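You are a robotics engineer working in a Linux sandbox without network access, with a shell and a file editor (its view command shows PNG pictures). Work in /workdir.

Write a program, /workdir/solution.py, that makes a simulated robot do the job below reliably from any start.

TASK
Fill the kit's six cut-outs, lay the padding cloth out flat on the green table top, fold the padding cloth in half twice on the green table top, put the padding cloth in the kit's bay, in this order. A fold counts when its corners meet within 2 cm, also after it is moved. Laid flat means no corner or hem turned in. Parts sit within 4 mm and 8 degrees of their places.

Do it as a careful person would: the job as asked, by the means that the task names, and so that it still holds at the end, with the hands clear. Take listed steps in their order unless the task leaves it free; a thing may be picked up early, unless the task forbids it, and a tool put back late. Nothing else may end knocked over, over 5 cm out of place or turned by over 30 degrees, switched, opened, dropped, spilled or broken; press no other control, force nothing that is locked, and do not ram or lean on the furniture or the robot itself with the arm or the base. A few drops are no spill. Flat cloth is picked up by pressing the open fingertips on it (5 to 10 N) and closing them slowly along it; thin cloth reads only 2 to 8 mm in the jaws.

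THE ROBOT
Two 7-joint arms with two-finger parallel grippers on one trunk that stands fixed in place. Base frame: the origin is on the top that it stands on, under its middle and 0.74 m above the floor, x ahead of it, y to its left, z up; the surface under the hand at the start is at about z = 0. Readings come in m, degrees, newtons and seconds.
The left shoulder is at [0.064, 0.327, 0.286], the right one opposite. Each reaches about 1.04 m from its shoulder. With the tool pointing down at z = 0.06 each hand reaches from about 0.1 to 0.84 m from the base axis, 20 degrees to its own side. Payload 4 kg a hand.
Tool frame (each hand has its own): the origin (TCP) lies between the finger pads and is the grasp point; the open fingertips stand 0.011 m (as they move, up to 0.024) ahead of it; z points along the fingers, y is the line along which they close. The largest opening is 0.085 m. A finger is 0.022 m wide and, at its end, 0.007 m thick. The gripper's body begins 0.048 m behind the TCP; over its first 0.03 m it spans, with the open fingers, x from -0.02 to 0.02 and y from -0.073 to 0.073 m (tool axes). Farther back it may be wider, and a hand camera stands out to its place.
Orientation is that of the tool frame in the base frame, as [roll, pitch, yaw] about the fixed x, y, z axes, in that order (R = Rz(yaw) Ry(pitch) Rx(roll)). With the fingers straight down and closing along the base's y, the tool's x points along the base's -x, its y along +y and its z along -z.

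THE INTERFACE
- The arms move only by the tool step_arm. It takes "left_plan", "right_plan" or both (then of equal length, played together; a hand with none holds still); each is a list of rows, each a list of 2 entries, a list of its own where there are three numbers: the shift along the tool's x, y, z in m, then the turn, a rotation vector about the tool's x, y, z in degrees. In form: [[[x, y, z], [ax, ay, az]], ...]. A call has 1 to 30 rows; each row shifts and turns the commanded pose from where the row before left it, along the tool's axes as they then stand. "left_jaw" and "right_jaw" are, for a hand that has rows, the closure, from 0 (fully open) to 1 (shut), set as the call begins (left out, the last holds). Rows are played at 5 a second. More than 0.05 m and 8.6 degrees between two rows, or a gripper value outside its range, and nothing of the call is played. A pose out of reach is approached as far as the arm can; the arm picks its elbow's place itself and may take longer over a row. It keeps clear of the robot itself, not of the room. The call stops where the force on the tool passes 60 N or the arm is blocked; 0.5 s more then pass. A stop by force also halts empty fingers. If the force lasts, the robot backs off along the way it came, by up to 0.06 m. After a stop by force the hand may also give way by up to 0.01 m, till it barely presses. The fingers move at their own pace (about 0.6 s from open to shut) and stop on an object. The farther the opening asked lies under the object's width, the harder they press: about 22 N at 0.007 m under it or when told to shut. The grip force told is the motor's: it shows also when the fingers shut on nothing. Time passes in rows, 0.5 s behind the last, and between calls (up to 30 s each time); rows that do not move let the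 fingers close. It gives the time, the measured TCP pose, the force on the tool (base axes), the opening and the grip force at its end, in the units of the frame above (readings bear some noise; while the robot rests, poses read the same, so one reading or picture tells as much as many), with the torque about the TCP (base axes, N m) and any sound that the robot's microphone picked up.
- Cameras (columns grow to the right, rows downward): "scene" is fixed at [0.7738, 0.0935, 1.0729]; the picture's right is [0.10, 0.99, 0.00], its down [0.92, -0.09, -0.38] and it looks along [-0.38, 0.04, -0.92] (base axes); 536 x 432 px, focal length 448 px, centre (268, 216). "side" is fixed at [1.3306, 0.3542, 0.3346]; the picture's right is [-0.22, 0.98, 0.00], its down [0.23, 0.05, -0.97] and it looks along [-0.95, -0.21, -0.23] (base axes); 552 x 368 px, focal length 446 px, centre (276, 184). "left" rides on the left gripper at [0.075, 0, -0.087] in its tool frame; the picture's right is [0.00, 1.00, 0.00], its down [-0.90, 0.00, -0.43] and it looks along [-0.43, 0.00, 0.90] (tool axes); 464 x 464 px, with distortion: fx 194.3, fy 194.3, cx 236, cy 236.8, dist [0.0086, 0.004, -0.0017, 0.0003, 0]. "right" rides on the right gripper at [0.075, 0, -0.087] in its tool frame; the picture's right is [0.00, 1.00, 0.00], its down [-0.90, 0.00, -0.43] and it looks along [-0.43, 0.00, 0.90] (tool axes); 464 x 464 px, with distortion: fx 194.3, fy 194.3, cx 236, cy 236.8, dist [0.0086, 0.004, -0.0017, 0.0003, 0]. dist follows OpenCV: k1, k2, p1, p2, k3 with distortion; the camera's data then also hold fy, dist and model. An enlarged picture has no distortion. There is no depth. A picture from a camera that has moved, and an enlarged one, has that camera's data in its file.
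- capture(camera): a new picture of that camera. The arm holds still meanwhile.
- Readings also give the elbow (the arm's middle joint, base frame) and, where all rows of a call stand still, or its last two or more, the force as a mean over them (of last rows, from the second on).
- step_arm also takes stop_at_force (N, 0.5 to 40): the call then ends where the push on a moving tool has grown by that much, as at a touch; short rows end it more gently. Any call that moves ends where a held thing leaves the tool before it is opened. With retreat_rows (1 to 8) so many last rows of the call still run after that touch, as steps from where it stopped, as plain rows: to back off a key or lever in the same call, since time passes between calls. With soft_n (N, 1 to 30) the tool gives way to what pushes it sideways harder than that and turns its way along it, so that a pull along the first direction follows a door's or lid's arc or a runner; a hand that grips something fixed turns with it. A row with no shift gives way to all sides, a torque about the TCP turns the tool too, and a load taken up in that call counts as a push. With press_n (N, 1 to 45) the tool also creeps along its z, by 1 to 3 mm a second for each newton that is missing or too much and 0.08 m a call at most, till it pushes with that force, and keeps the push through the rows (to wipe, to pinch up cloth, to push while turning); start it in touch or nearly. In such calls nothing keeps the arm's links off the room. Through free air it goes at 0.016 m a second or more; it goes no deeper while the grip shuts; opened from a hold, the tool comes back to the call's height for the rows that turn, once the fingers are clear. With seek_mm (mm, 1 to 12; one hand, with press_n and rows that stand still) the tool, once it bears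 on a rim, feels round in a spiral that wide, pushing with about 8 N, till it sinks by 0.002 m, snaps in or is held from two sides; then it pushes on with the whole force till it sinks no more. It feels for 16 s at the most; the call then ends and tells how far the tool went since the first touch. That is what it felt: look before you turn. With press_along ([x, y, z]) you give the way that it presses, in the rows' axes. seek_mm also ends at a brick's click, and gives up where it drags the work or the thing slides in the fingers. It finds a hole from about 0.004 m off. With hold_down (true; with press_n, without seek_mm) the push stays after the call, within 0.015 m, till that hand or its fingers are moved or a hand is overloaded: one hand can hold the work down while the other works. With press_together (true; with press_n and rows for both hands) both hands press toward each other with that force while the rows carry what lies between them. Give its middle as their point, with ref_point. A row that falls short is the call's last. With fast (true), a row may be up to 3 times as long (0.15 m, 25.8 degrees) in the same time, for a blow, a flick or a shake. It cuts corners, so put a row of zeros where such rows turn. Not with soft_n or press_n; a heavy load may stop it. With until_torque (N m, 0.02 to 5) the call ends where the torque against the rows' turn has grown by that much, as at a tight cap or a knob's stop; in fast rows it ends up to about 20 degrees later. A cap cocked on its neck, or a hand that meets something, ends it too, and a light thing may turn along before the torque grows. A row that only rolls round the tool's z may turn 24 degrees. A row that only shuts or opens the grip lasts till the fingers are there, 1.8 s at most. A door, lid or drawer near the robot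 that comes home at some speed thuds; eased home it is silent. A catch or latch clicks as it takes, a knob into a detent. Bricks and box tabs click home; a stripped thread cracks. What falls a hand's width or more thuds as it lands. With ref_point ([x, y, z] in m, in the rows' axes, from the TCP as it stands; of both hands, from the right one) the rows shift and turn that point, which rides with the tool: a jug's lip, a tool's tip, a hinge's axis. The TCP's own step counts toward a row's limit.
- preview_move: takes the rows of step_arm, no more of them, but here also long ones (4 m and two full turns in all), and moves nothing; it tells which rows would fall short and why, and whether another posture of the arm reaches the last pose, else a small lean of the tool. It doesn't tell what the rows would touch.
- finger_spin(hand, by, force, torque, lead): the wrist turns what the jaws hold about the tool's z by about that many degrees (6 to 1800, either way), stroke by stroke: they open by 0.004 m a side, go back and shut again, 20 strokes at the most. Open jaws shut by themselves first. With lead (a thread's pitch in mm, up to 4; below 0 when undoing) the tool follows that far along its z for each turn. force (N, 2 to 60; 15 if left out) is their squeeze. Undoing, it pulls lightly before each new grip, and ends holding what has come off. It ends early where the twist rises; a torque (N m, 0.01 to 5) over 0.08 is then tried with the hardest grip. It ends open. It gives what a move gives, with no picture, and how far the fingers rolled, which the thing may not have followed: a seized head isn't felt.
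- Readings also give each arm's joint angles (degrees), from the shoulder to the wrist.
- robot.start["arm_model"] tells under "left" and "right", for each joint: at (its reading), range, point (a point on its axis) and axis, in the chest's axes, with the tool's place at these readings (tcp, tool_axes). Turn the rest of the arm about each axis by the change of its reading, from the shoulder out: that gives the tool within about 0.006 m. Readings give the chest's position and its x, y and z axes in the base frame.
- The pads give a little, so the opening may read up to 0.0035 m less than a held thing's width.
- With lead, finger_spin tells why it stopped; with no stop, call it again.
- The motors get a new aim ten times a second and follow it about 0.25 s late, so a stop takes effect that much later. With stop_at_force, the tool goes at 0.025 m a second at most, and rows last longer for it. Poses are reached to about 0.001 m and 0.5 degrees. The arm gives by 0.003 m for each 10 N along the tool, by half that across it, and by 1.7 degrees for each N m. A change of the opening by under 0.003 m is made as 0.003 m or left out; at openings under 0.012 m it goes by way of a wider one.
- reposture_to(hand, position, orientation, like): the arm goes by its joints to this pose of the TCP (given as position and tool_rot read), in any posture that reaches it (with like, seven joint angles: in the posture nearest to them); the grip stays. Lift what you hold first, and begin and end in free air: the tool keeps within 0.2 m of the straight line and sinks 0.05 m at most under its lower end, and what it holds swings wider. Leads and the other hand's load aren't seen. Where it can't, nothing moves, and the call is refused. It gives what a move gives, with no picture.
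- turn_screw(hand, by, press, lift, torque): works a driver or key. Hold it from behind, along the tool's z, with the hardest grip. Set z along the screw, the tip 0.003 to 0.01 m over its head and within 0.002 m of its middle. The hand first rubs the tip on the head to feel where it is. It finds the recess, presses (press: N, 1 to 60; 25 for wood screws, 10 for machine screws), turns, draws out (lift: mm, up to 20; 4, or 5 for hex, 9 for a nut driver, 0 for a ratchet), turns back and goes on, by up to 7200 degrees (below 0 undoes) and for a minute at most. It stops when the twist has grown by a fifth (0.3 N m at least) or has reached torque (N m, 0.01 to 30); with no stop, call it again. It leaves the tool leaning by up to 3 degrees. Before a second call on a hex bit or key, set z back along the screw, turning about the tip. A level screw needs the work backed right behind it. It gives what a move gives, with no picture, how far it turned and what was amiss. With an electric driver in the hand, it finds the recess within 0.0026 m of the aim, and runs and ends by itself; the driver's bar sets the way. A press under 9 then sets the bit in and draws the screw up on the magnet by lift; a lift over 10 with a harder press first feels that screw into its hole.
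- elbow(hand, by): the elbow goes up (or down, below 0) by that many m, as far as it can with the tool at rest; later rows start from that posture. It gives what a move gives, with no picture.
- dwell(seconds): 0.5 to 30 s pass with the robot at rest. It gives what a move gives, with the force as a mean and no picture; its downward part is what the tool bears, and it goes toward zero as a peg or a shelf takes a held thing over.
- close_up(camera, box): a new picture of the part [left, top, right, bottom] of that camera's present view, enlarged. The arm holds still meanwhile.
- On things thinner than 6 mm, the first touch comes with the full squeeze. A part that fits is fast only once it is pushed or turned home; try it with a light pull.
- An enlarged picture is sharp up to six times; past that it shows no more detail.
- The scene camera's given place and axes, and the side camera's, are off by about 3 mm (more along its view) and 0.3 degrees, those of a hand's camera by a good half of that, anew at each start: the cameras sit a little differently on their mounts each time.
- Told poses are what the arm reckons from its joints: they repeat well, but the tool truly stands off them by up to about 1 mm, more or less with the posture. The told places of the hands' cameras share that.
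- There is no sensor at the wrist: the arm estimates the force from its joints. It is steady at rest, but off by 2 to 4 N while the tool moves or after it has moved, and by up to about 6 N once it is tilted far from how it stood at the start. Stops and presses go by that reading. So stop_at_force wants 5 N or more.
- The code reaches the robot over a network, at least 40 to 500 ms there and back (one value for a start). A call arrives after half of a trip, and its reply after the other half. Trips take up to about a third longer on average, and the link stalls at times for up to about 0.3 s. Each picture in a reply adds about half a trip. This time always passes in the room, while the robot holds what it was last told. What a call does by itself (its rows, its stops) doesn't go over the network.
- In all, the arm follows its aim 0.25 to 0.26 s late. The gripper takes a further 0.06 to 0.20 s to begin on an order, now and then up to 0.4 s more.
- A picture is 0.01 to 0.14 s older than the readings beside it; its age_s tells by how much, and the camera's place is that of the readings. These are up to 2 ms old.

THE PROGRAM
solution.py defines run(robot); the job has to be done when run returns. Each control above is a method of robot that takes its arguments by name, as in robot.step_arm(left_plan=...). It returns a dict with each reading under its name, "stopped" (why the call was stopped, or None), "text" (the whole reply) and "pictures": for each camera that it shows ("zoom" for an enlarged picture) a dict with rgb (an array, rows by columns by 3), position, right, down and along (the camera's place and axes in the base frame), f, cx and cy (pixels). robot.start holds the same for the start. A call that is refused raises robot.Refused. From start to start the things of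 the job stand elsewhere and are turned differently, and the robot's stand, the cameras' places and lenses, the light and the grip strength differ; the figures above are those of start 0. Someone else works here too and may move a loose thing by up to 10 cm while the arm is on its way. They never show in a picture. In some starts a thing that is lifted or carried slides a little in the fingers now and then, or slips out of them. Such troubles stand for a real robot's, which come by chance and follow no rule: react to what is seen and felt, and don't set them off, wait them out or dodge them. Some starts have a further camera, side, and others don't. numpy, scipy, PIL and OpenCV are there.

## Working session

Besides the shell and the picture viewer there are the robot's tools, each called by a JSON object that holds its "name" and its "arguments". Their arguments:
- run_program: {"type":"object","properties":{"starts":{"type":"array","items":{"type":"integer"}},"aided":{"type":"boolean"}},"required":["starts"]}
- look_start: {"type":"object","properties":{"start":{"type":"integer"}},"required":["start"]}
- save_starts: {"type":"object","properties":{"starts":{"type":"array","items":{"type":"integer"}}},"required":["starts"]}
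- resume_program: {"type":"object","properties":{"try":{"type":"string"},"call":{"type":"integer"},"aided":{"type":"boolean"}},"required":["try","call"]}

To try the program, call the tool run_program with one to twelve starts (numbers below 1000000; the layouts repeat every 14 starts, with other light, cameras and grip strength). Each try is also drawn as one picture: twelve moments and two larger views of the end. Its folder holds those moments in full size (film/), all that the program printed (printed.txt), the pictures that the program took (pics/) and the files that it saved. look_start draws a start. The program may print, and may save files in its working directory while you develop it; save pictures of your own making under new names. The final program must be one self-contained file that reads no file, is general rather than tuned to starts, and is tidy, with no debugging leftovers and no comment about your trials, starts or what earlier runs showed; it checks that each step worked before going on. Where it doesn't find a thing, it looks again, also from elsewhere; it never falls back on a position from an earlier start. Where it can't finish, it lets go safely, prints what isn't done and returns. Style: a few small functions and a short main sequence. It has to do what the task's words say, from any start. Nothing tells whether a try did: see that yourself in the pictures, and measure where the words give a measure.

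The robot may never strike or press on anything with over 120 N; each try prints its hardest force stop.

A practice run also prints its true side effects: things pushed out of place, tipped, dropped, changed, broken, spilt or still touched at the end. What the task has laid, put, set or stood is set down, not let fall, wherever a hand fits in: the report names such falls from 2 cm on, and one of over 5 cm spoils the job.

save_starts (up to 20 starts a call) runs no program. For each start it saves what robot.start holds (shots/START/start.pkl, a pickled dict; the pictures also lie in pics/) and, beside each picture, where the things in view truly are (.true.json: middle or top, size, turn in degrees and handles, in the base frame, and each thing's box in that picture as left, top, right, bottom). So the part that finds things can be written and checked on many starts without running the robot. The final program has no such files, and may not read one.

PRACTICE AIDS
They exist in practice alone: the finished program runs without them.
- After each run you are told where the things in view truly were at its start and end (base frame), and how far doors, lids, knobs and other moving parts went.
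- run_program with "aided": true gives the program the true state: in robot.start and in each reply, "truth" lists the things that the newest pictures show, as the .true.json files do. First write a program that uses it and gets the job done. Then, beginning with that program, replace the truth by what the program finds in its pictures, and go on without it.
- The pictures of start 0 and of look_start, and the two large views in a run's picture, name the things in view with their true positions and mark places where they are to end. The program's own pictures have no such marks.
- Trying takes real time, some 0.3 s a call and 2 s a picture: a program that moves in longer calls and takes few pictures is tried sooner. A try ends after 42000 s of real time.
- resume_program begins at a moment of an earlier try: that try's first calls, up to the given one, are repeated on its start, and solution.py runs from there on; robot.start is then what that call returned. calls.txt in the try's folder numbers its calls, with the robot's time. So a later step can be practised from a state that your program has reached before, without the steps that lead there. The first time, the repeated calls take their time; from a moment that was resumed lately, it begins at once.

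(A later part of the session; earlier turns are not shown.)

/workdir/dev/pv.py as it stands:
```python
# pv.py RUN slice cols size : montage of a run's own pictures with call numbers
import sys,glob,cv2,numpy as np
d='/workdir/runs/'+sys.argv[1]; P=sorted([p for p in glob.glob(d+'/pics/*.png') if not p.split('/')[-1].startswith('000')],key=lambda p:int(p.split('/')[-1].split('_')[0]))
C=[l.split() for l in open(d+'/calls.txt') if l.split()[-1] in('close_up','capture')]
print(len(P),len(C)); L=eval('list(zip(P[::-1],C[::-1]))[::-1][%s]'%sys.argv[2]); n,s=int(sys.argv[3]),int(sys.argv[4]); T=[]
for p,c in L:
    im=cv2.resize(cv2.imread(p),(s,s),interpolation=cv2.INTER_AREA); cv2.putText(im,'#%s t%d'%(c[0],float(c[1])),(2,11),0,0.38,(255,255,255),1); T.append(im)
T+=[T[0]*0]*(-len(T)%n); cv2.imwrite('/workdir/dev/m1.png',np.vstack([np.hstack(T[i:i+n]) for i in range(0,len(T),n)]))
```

View /workdir/dev/m6.png

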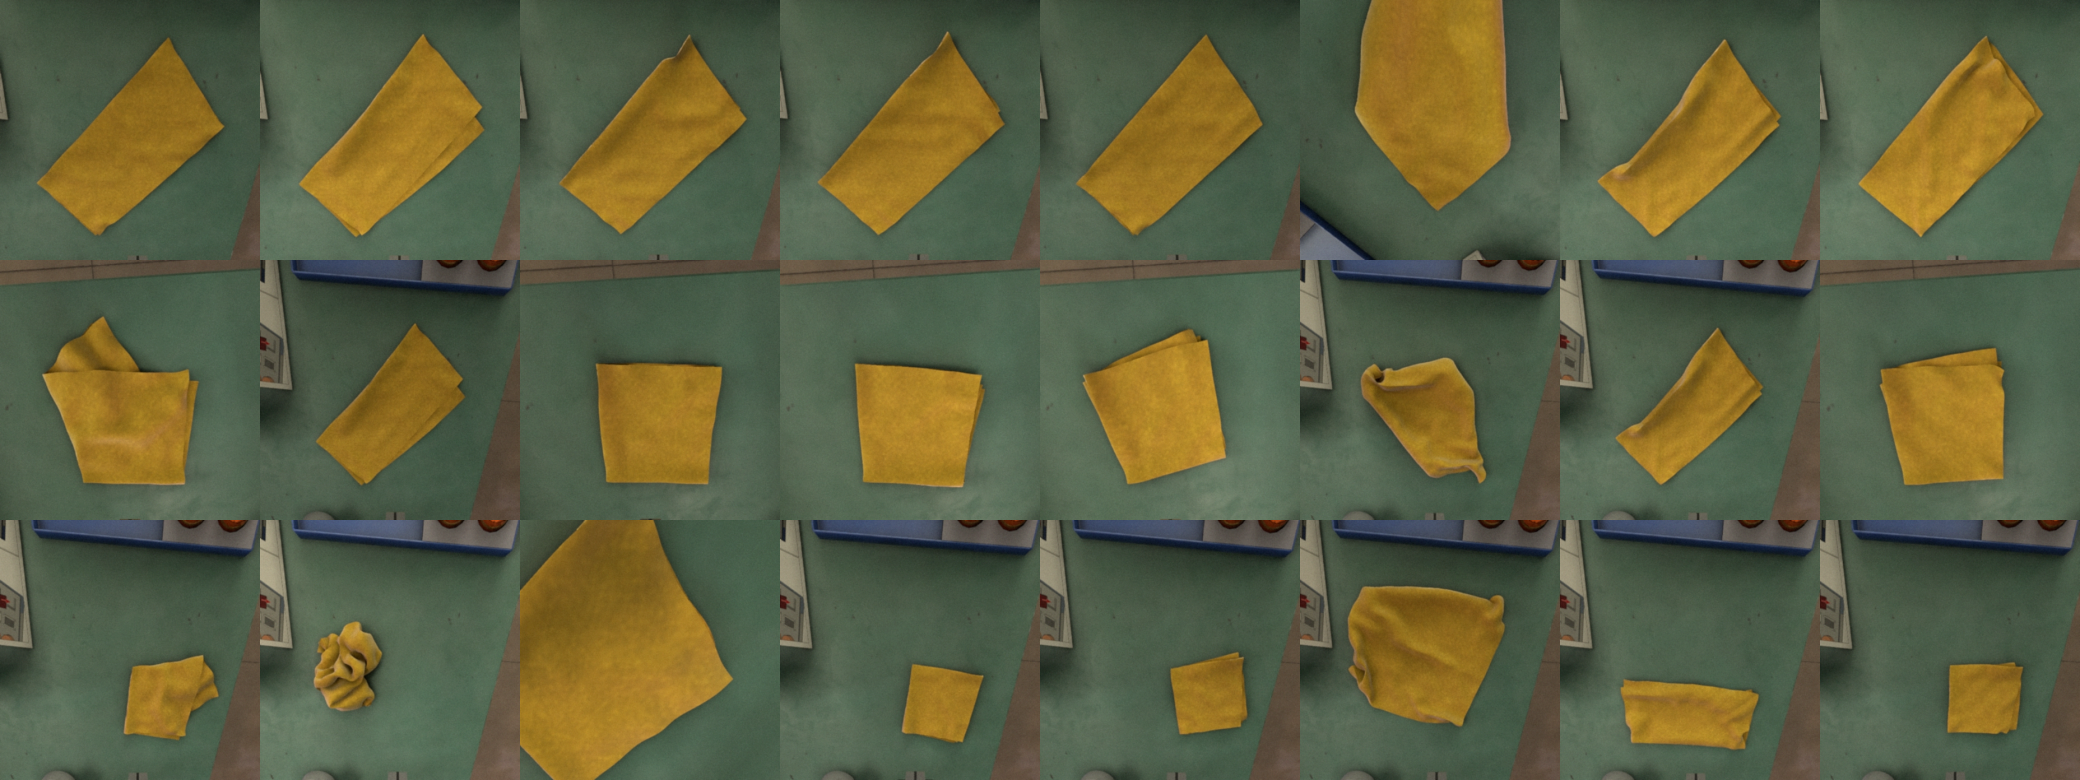

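View /workdir/dev/m7.png

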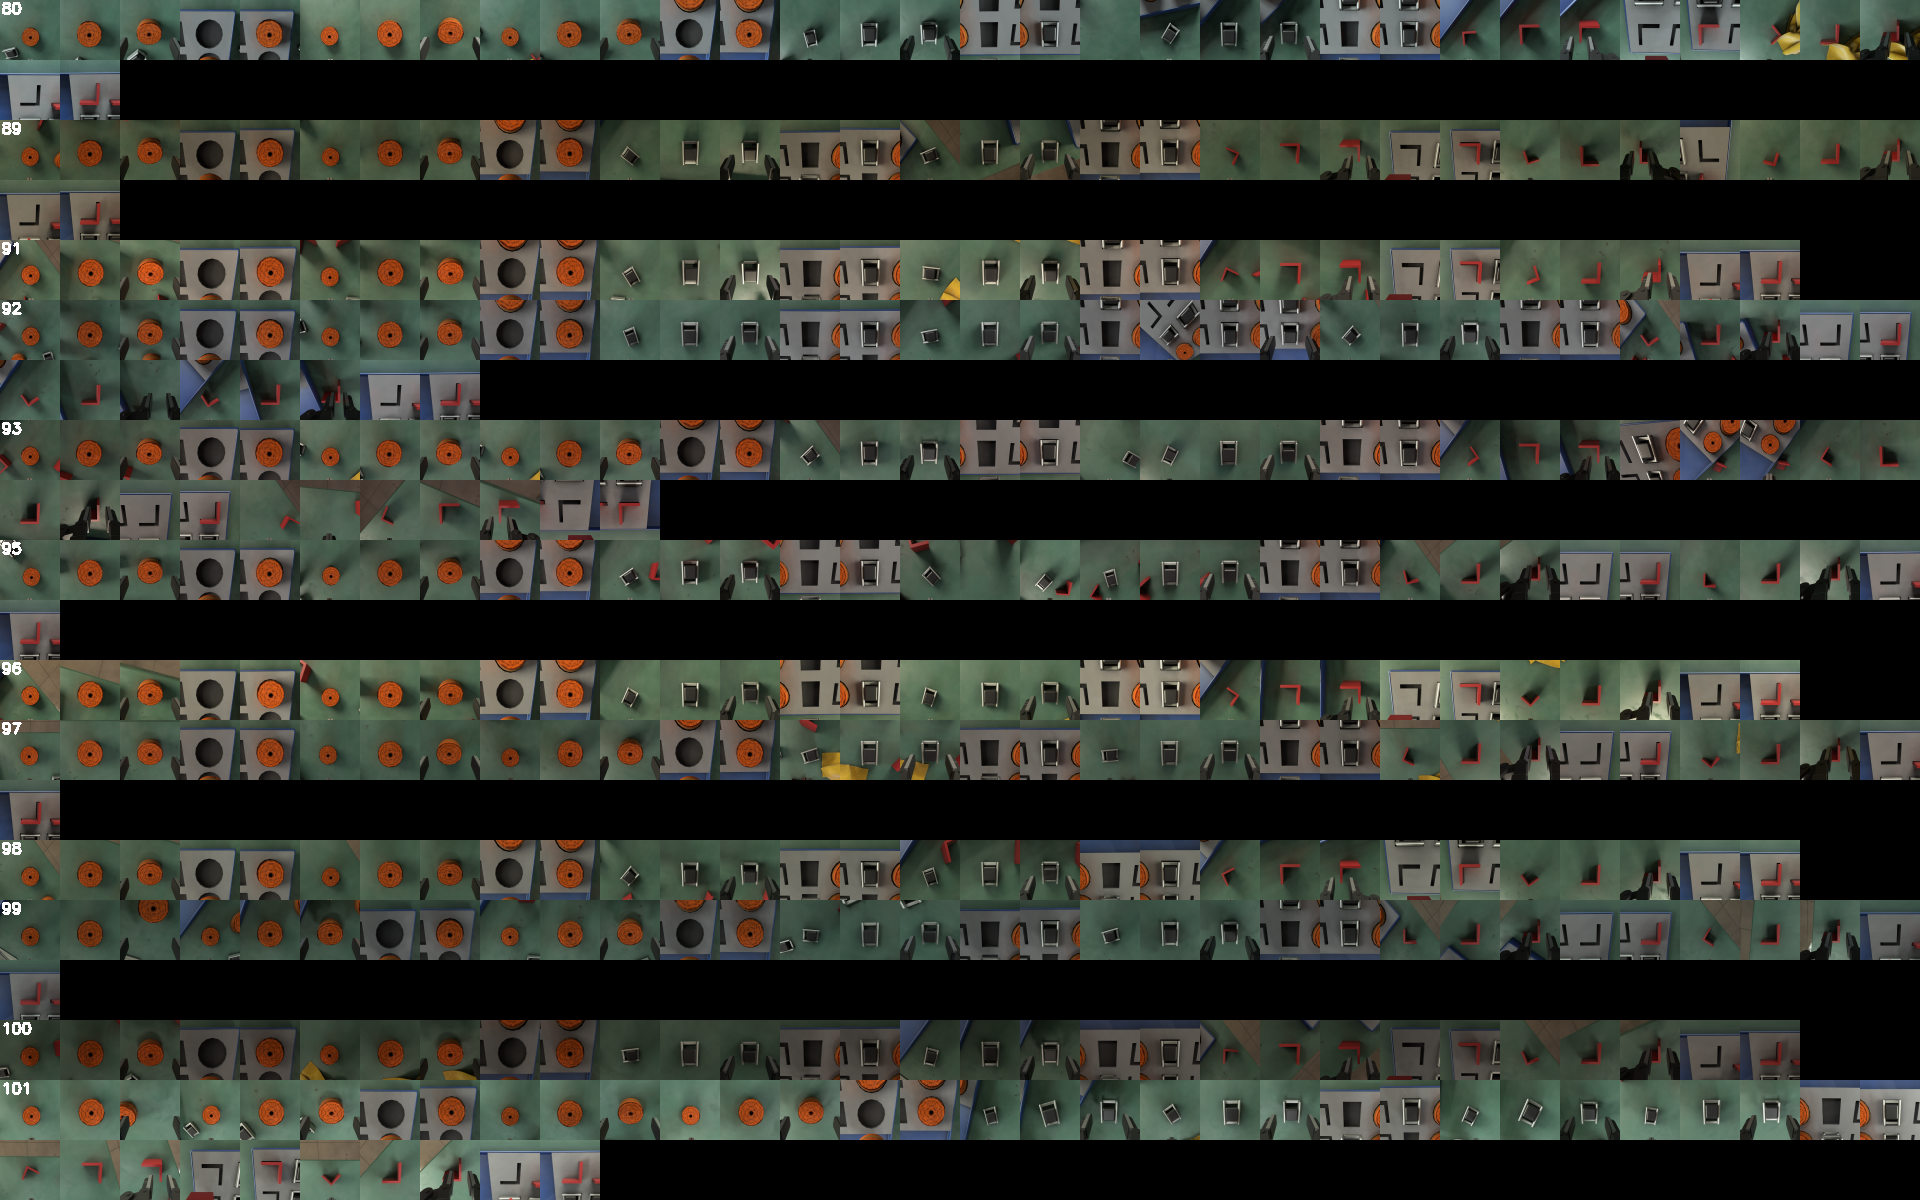

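View /workdir/runs/131_start91/film.png

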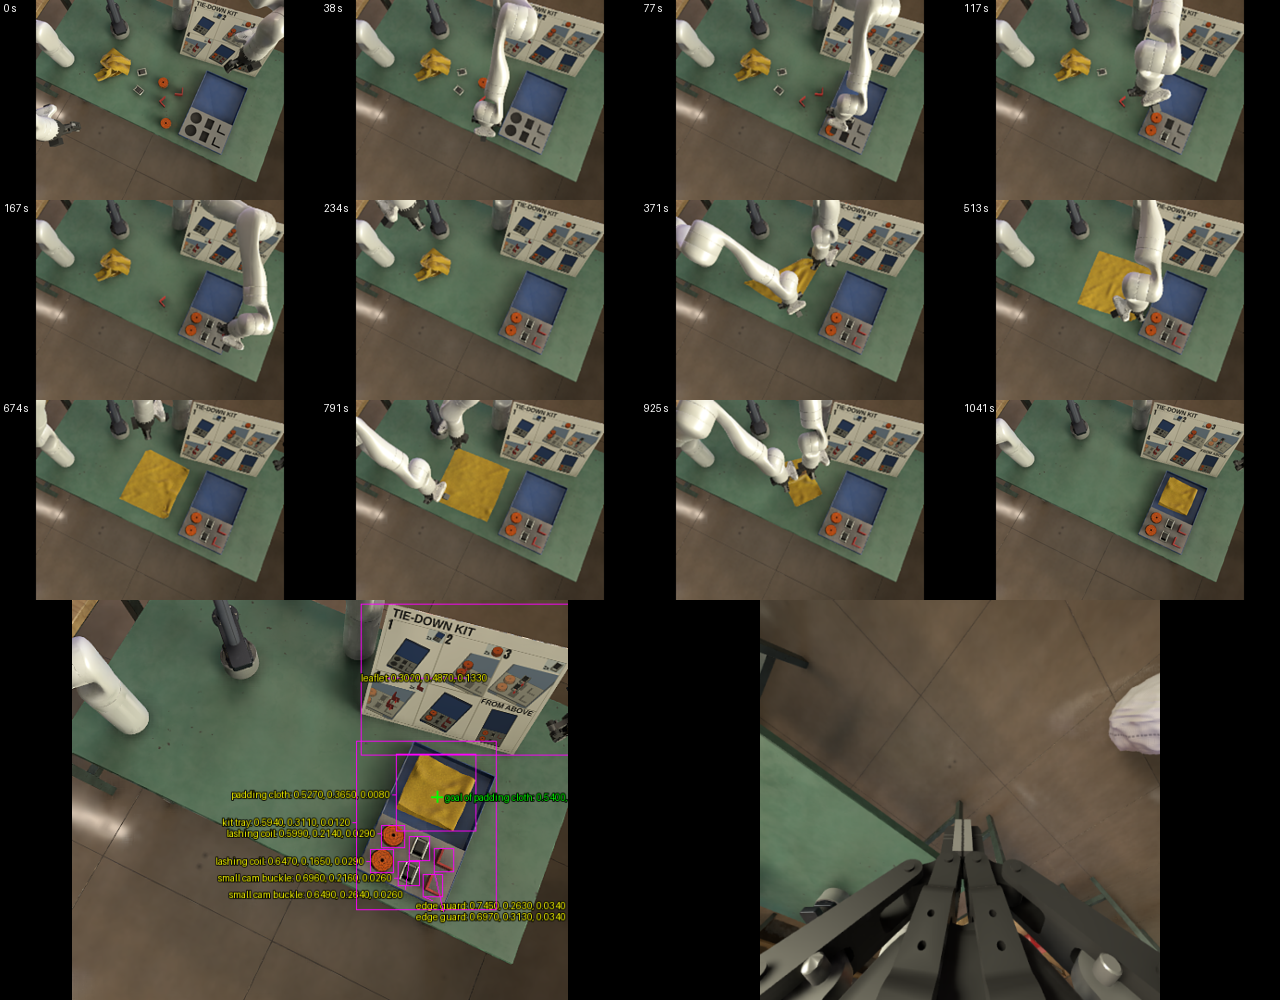

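```bash
cd /workdir; python3 dev/pv.py 131_start89 36:46 10 190; cp dev/m1.png dev/m2.png; python3 dev/pv.py 131_start92 24:34 10 190; cp dev/m1.png dev/m3.png; python3 dev/pv.py 131_start93 36:46 10 190; python3 -c "
import cv2,numpy as np
cv2.imwrite('dev/m4.png',np.vstack([cv2.imread('dev/m%d.png'%i) for i in (2,3,1)]))"; cmp solution.py runs/131_start101/solution.py && echo 'solution.py is the tested file'; grep -nE 'open\(|truth|#dev|pickle' solution.py | grep -v lay_open
```

```text
75 75
82 82
92 92
solution.py is the tested file
```

View /workdir/dev/m4.png

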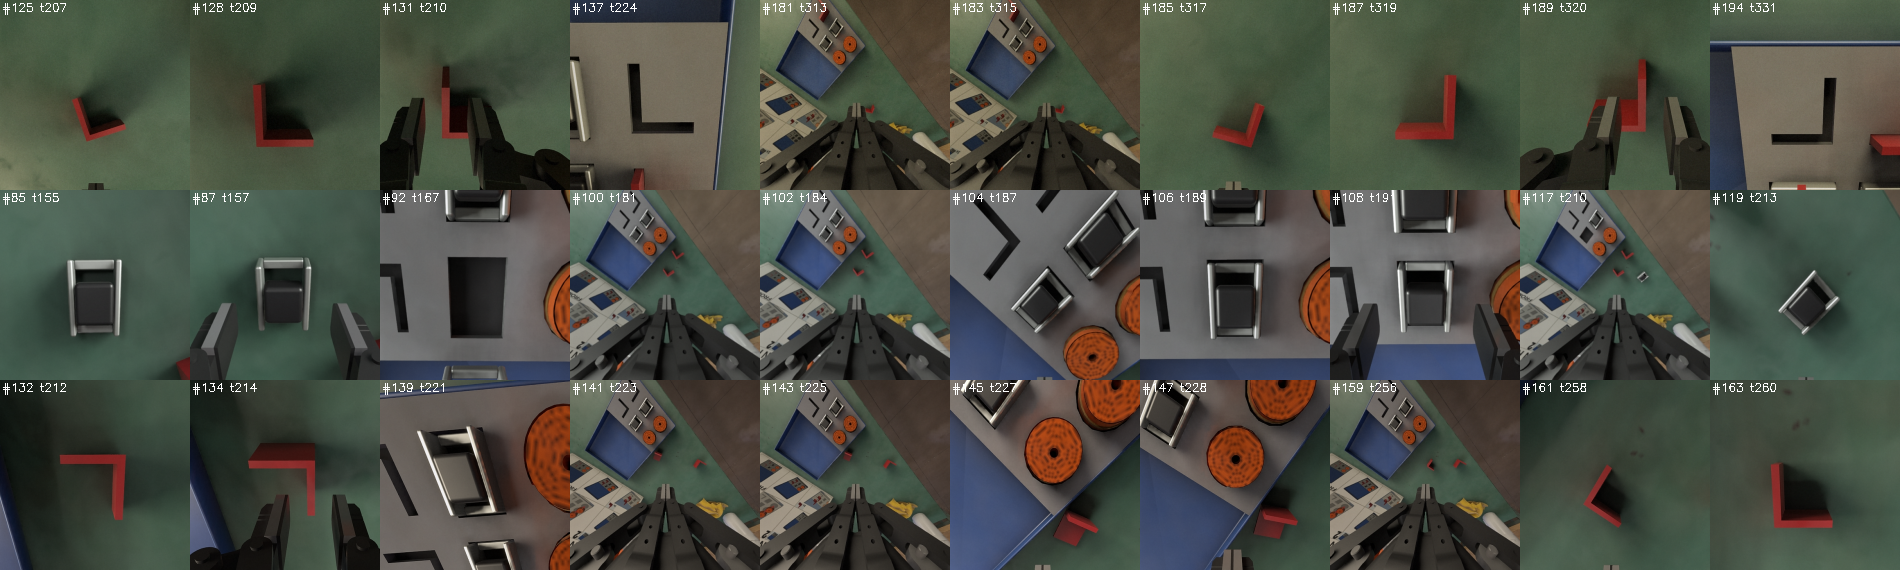

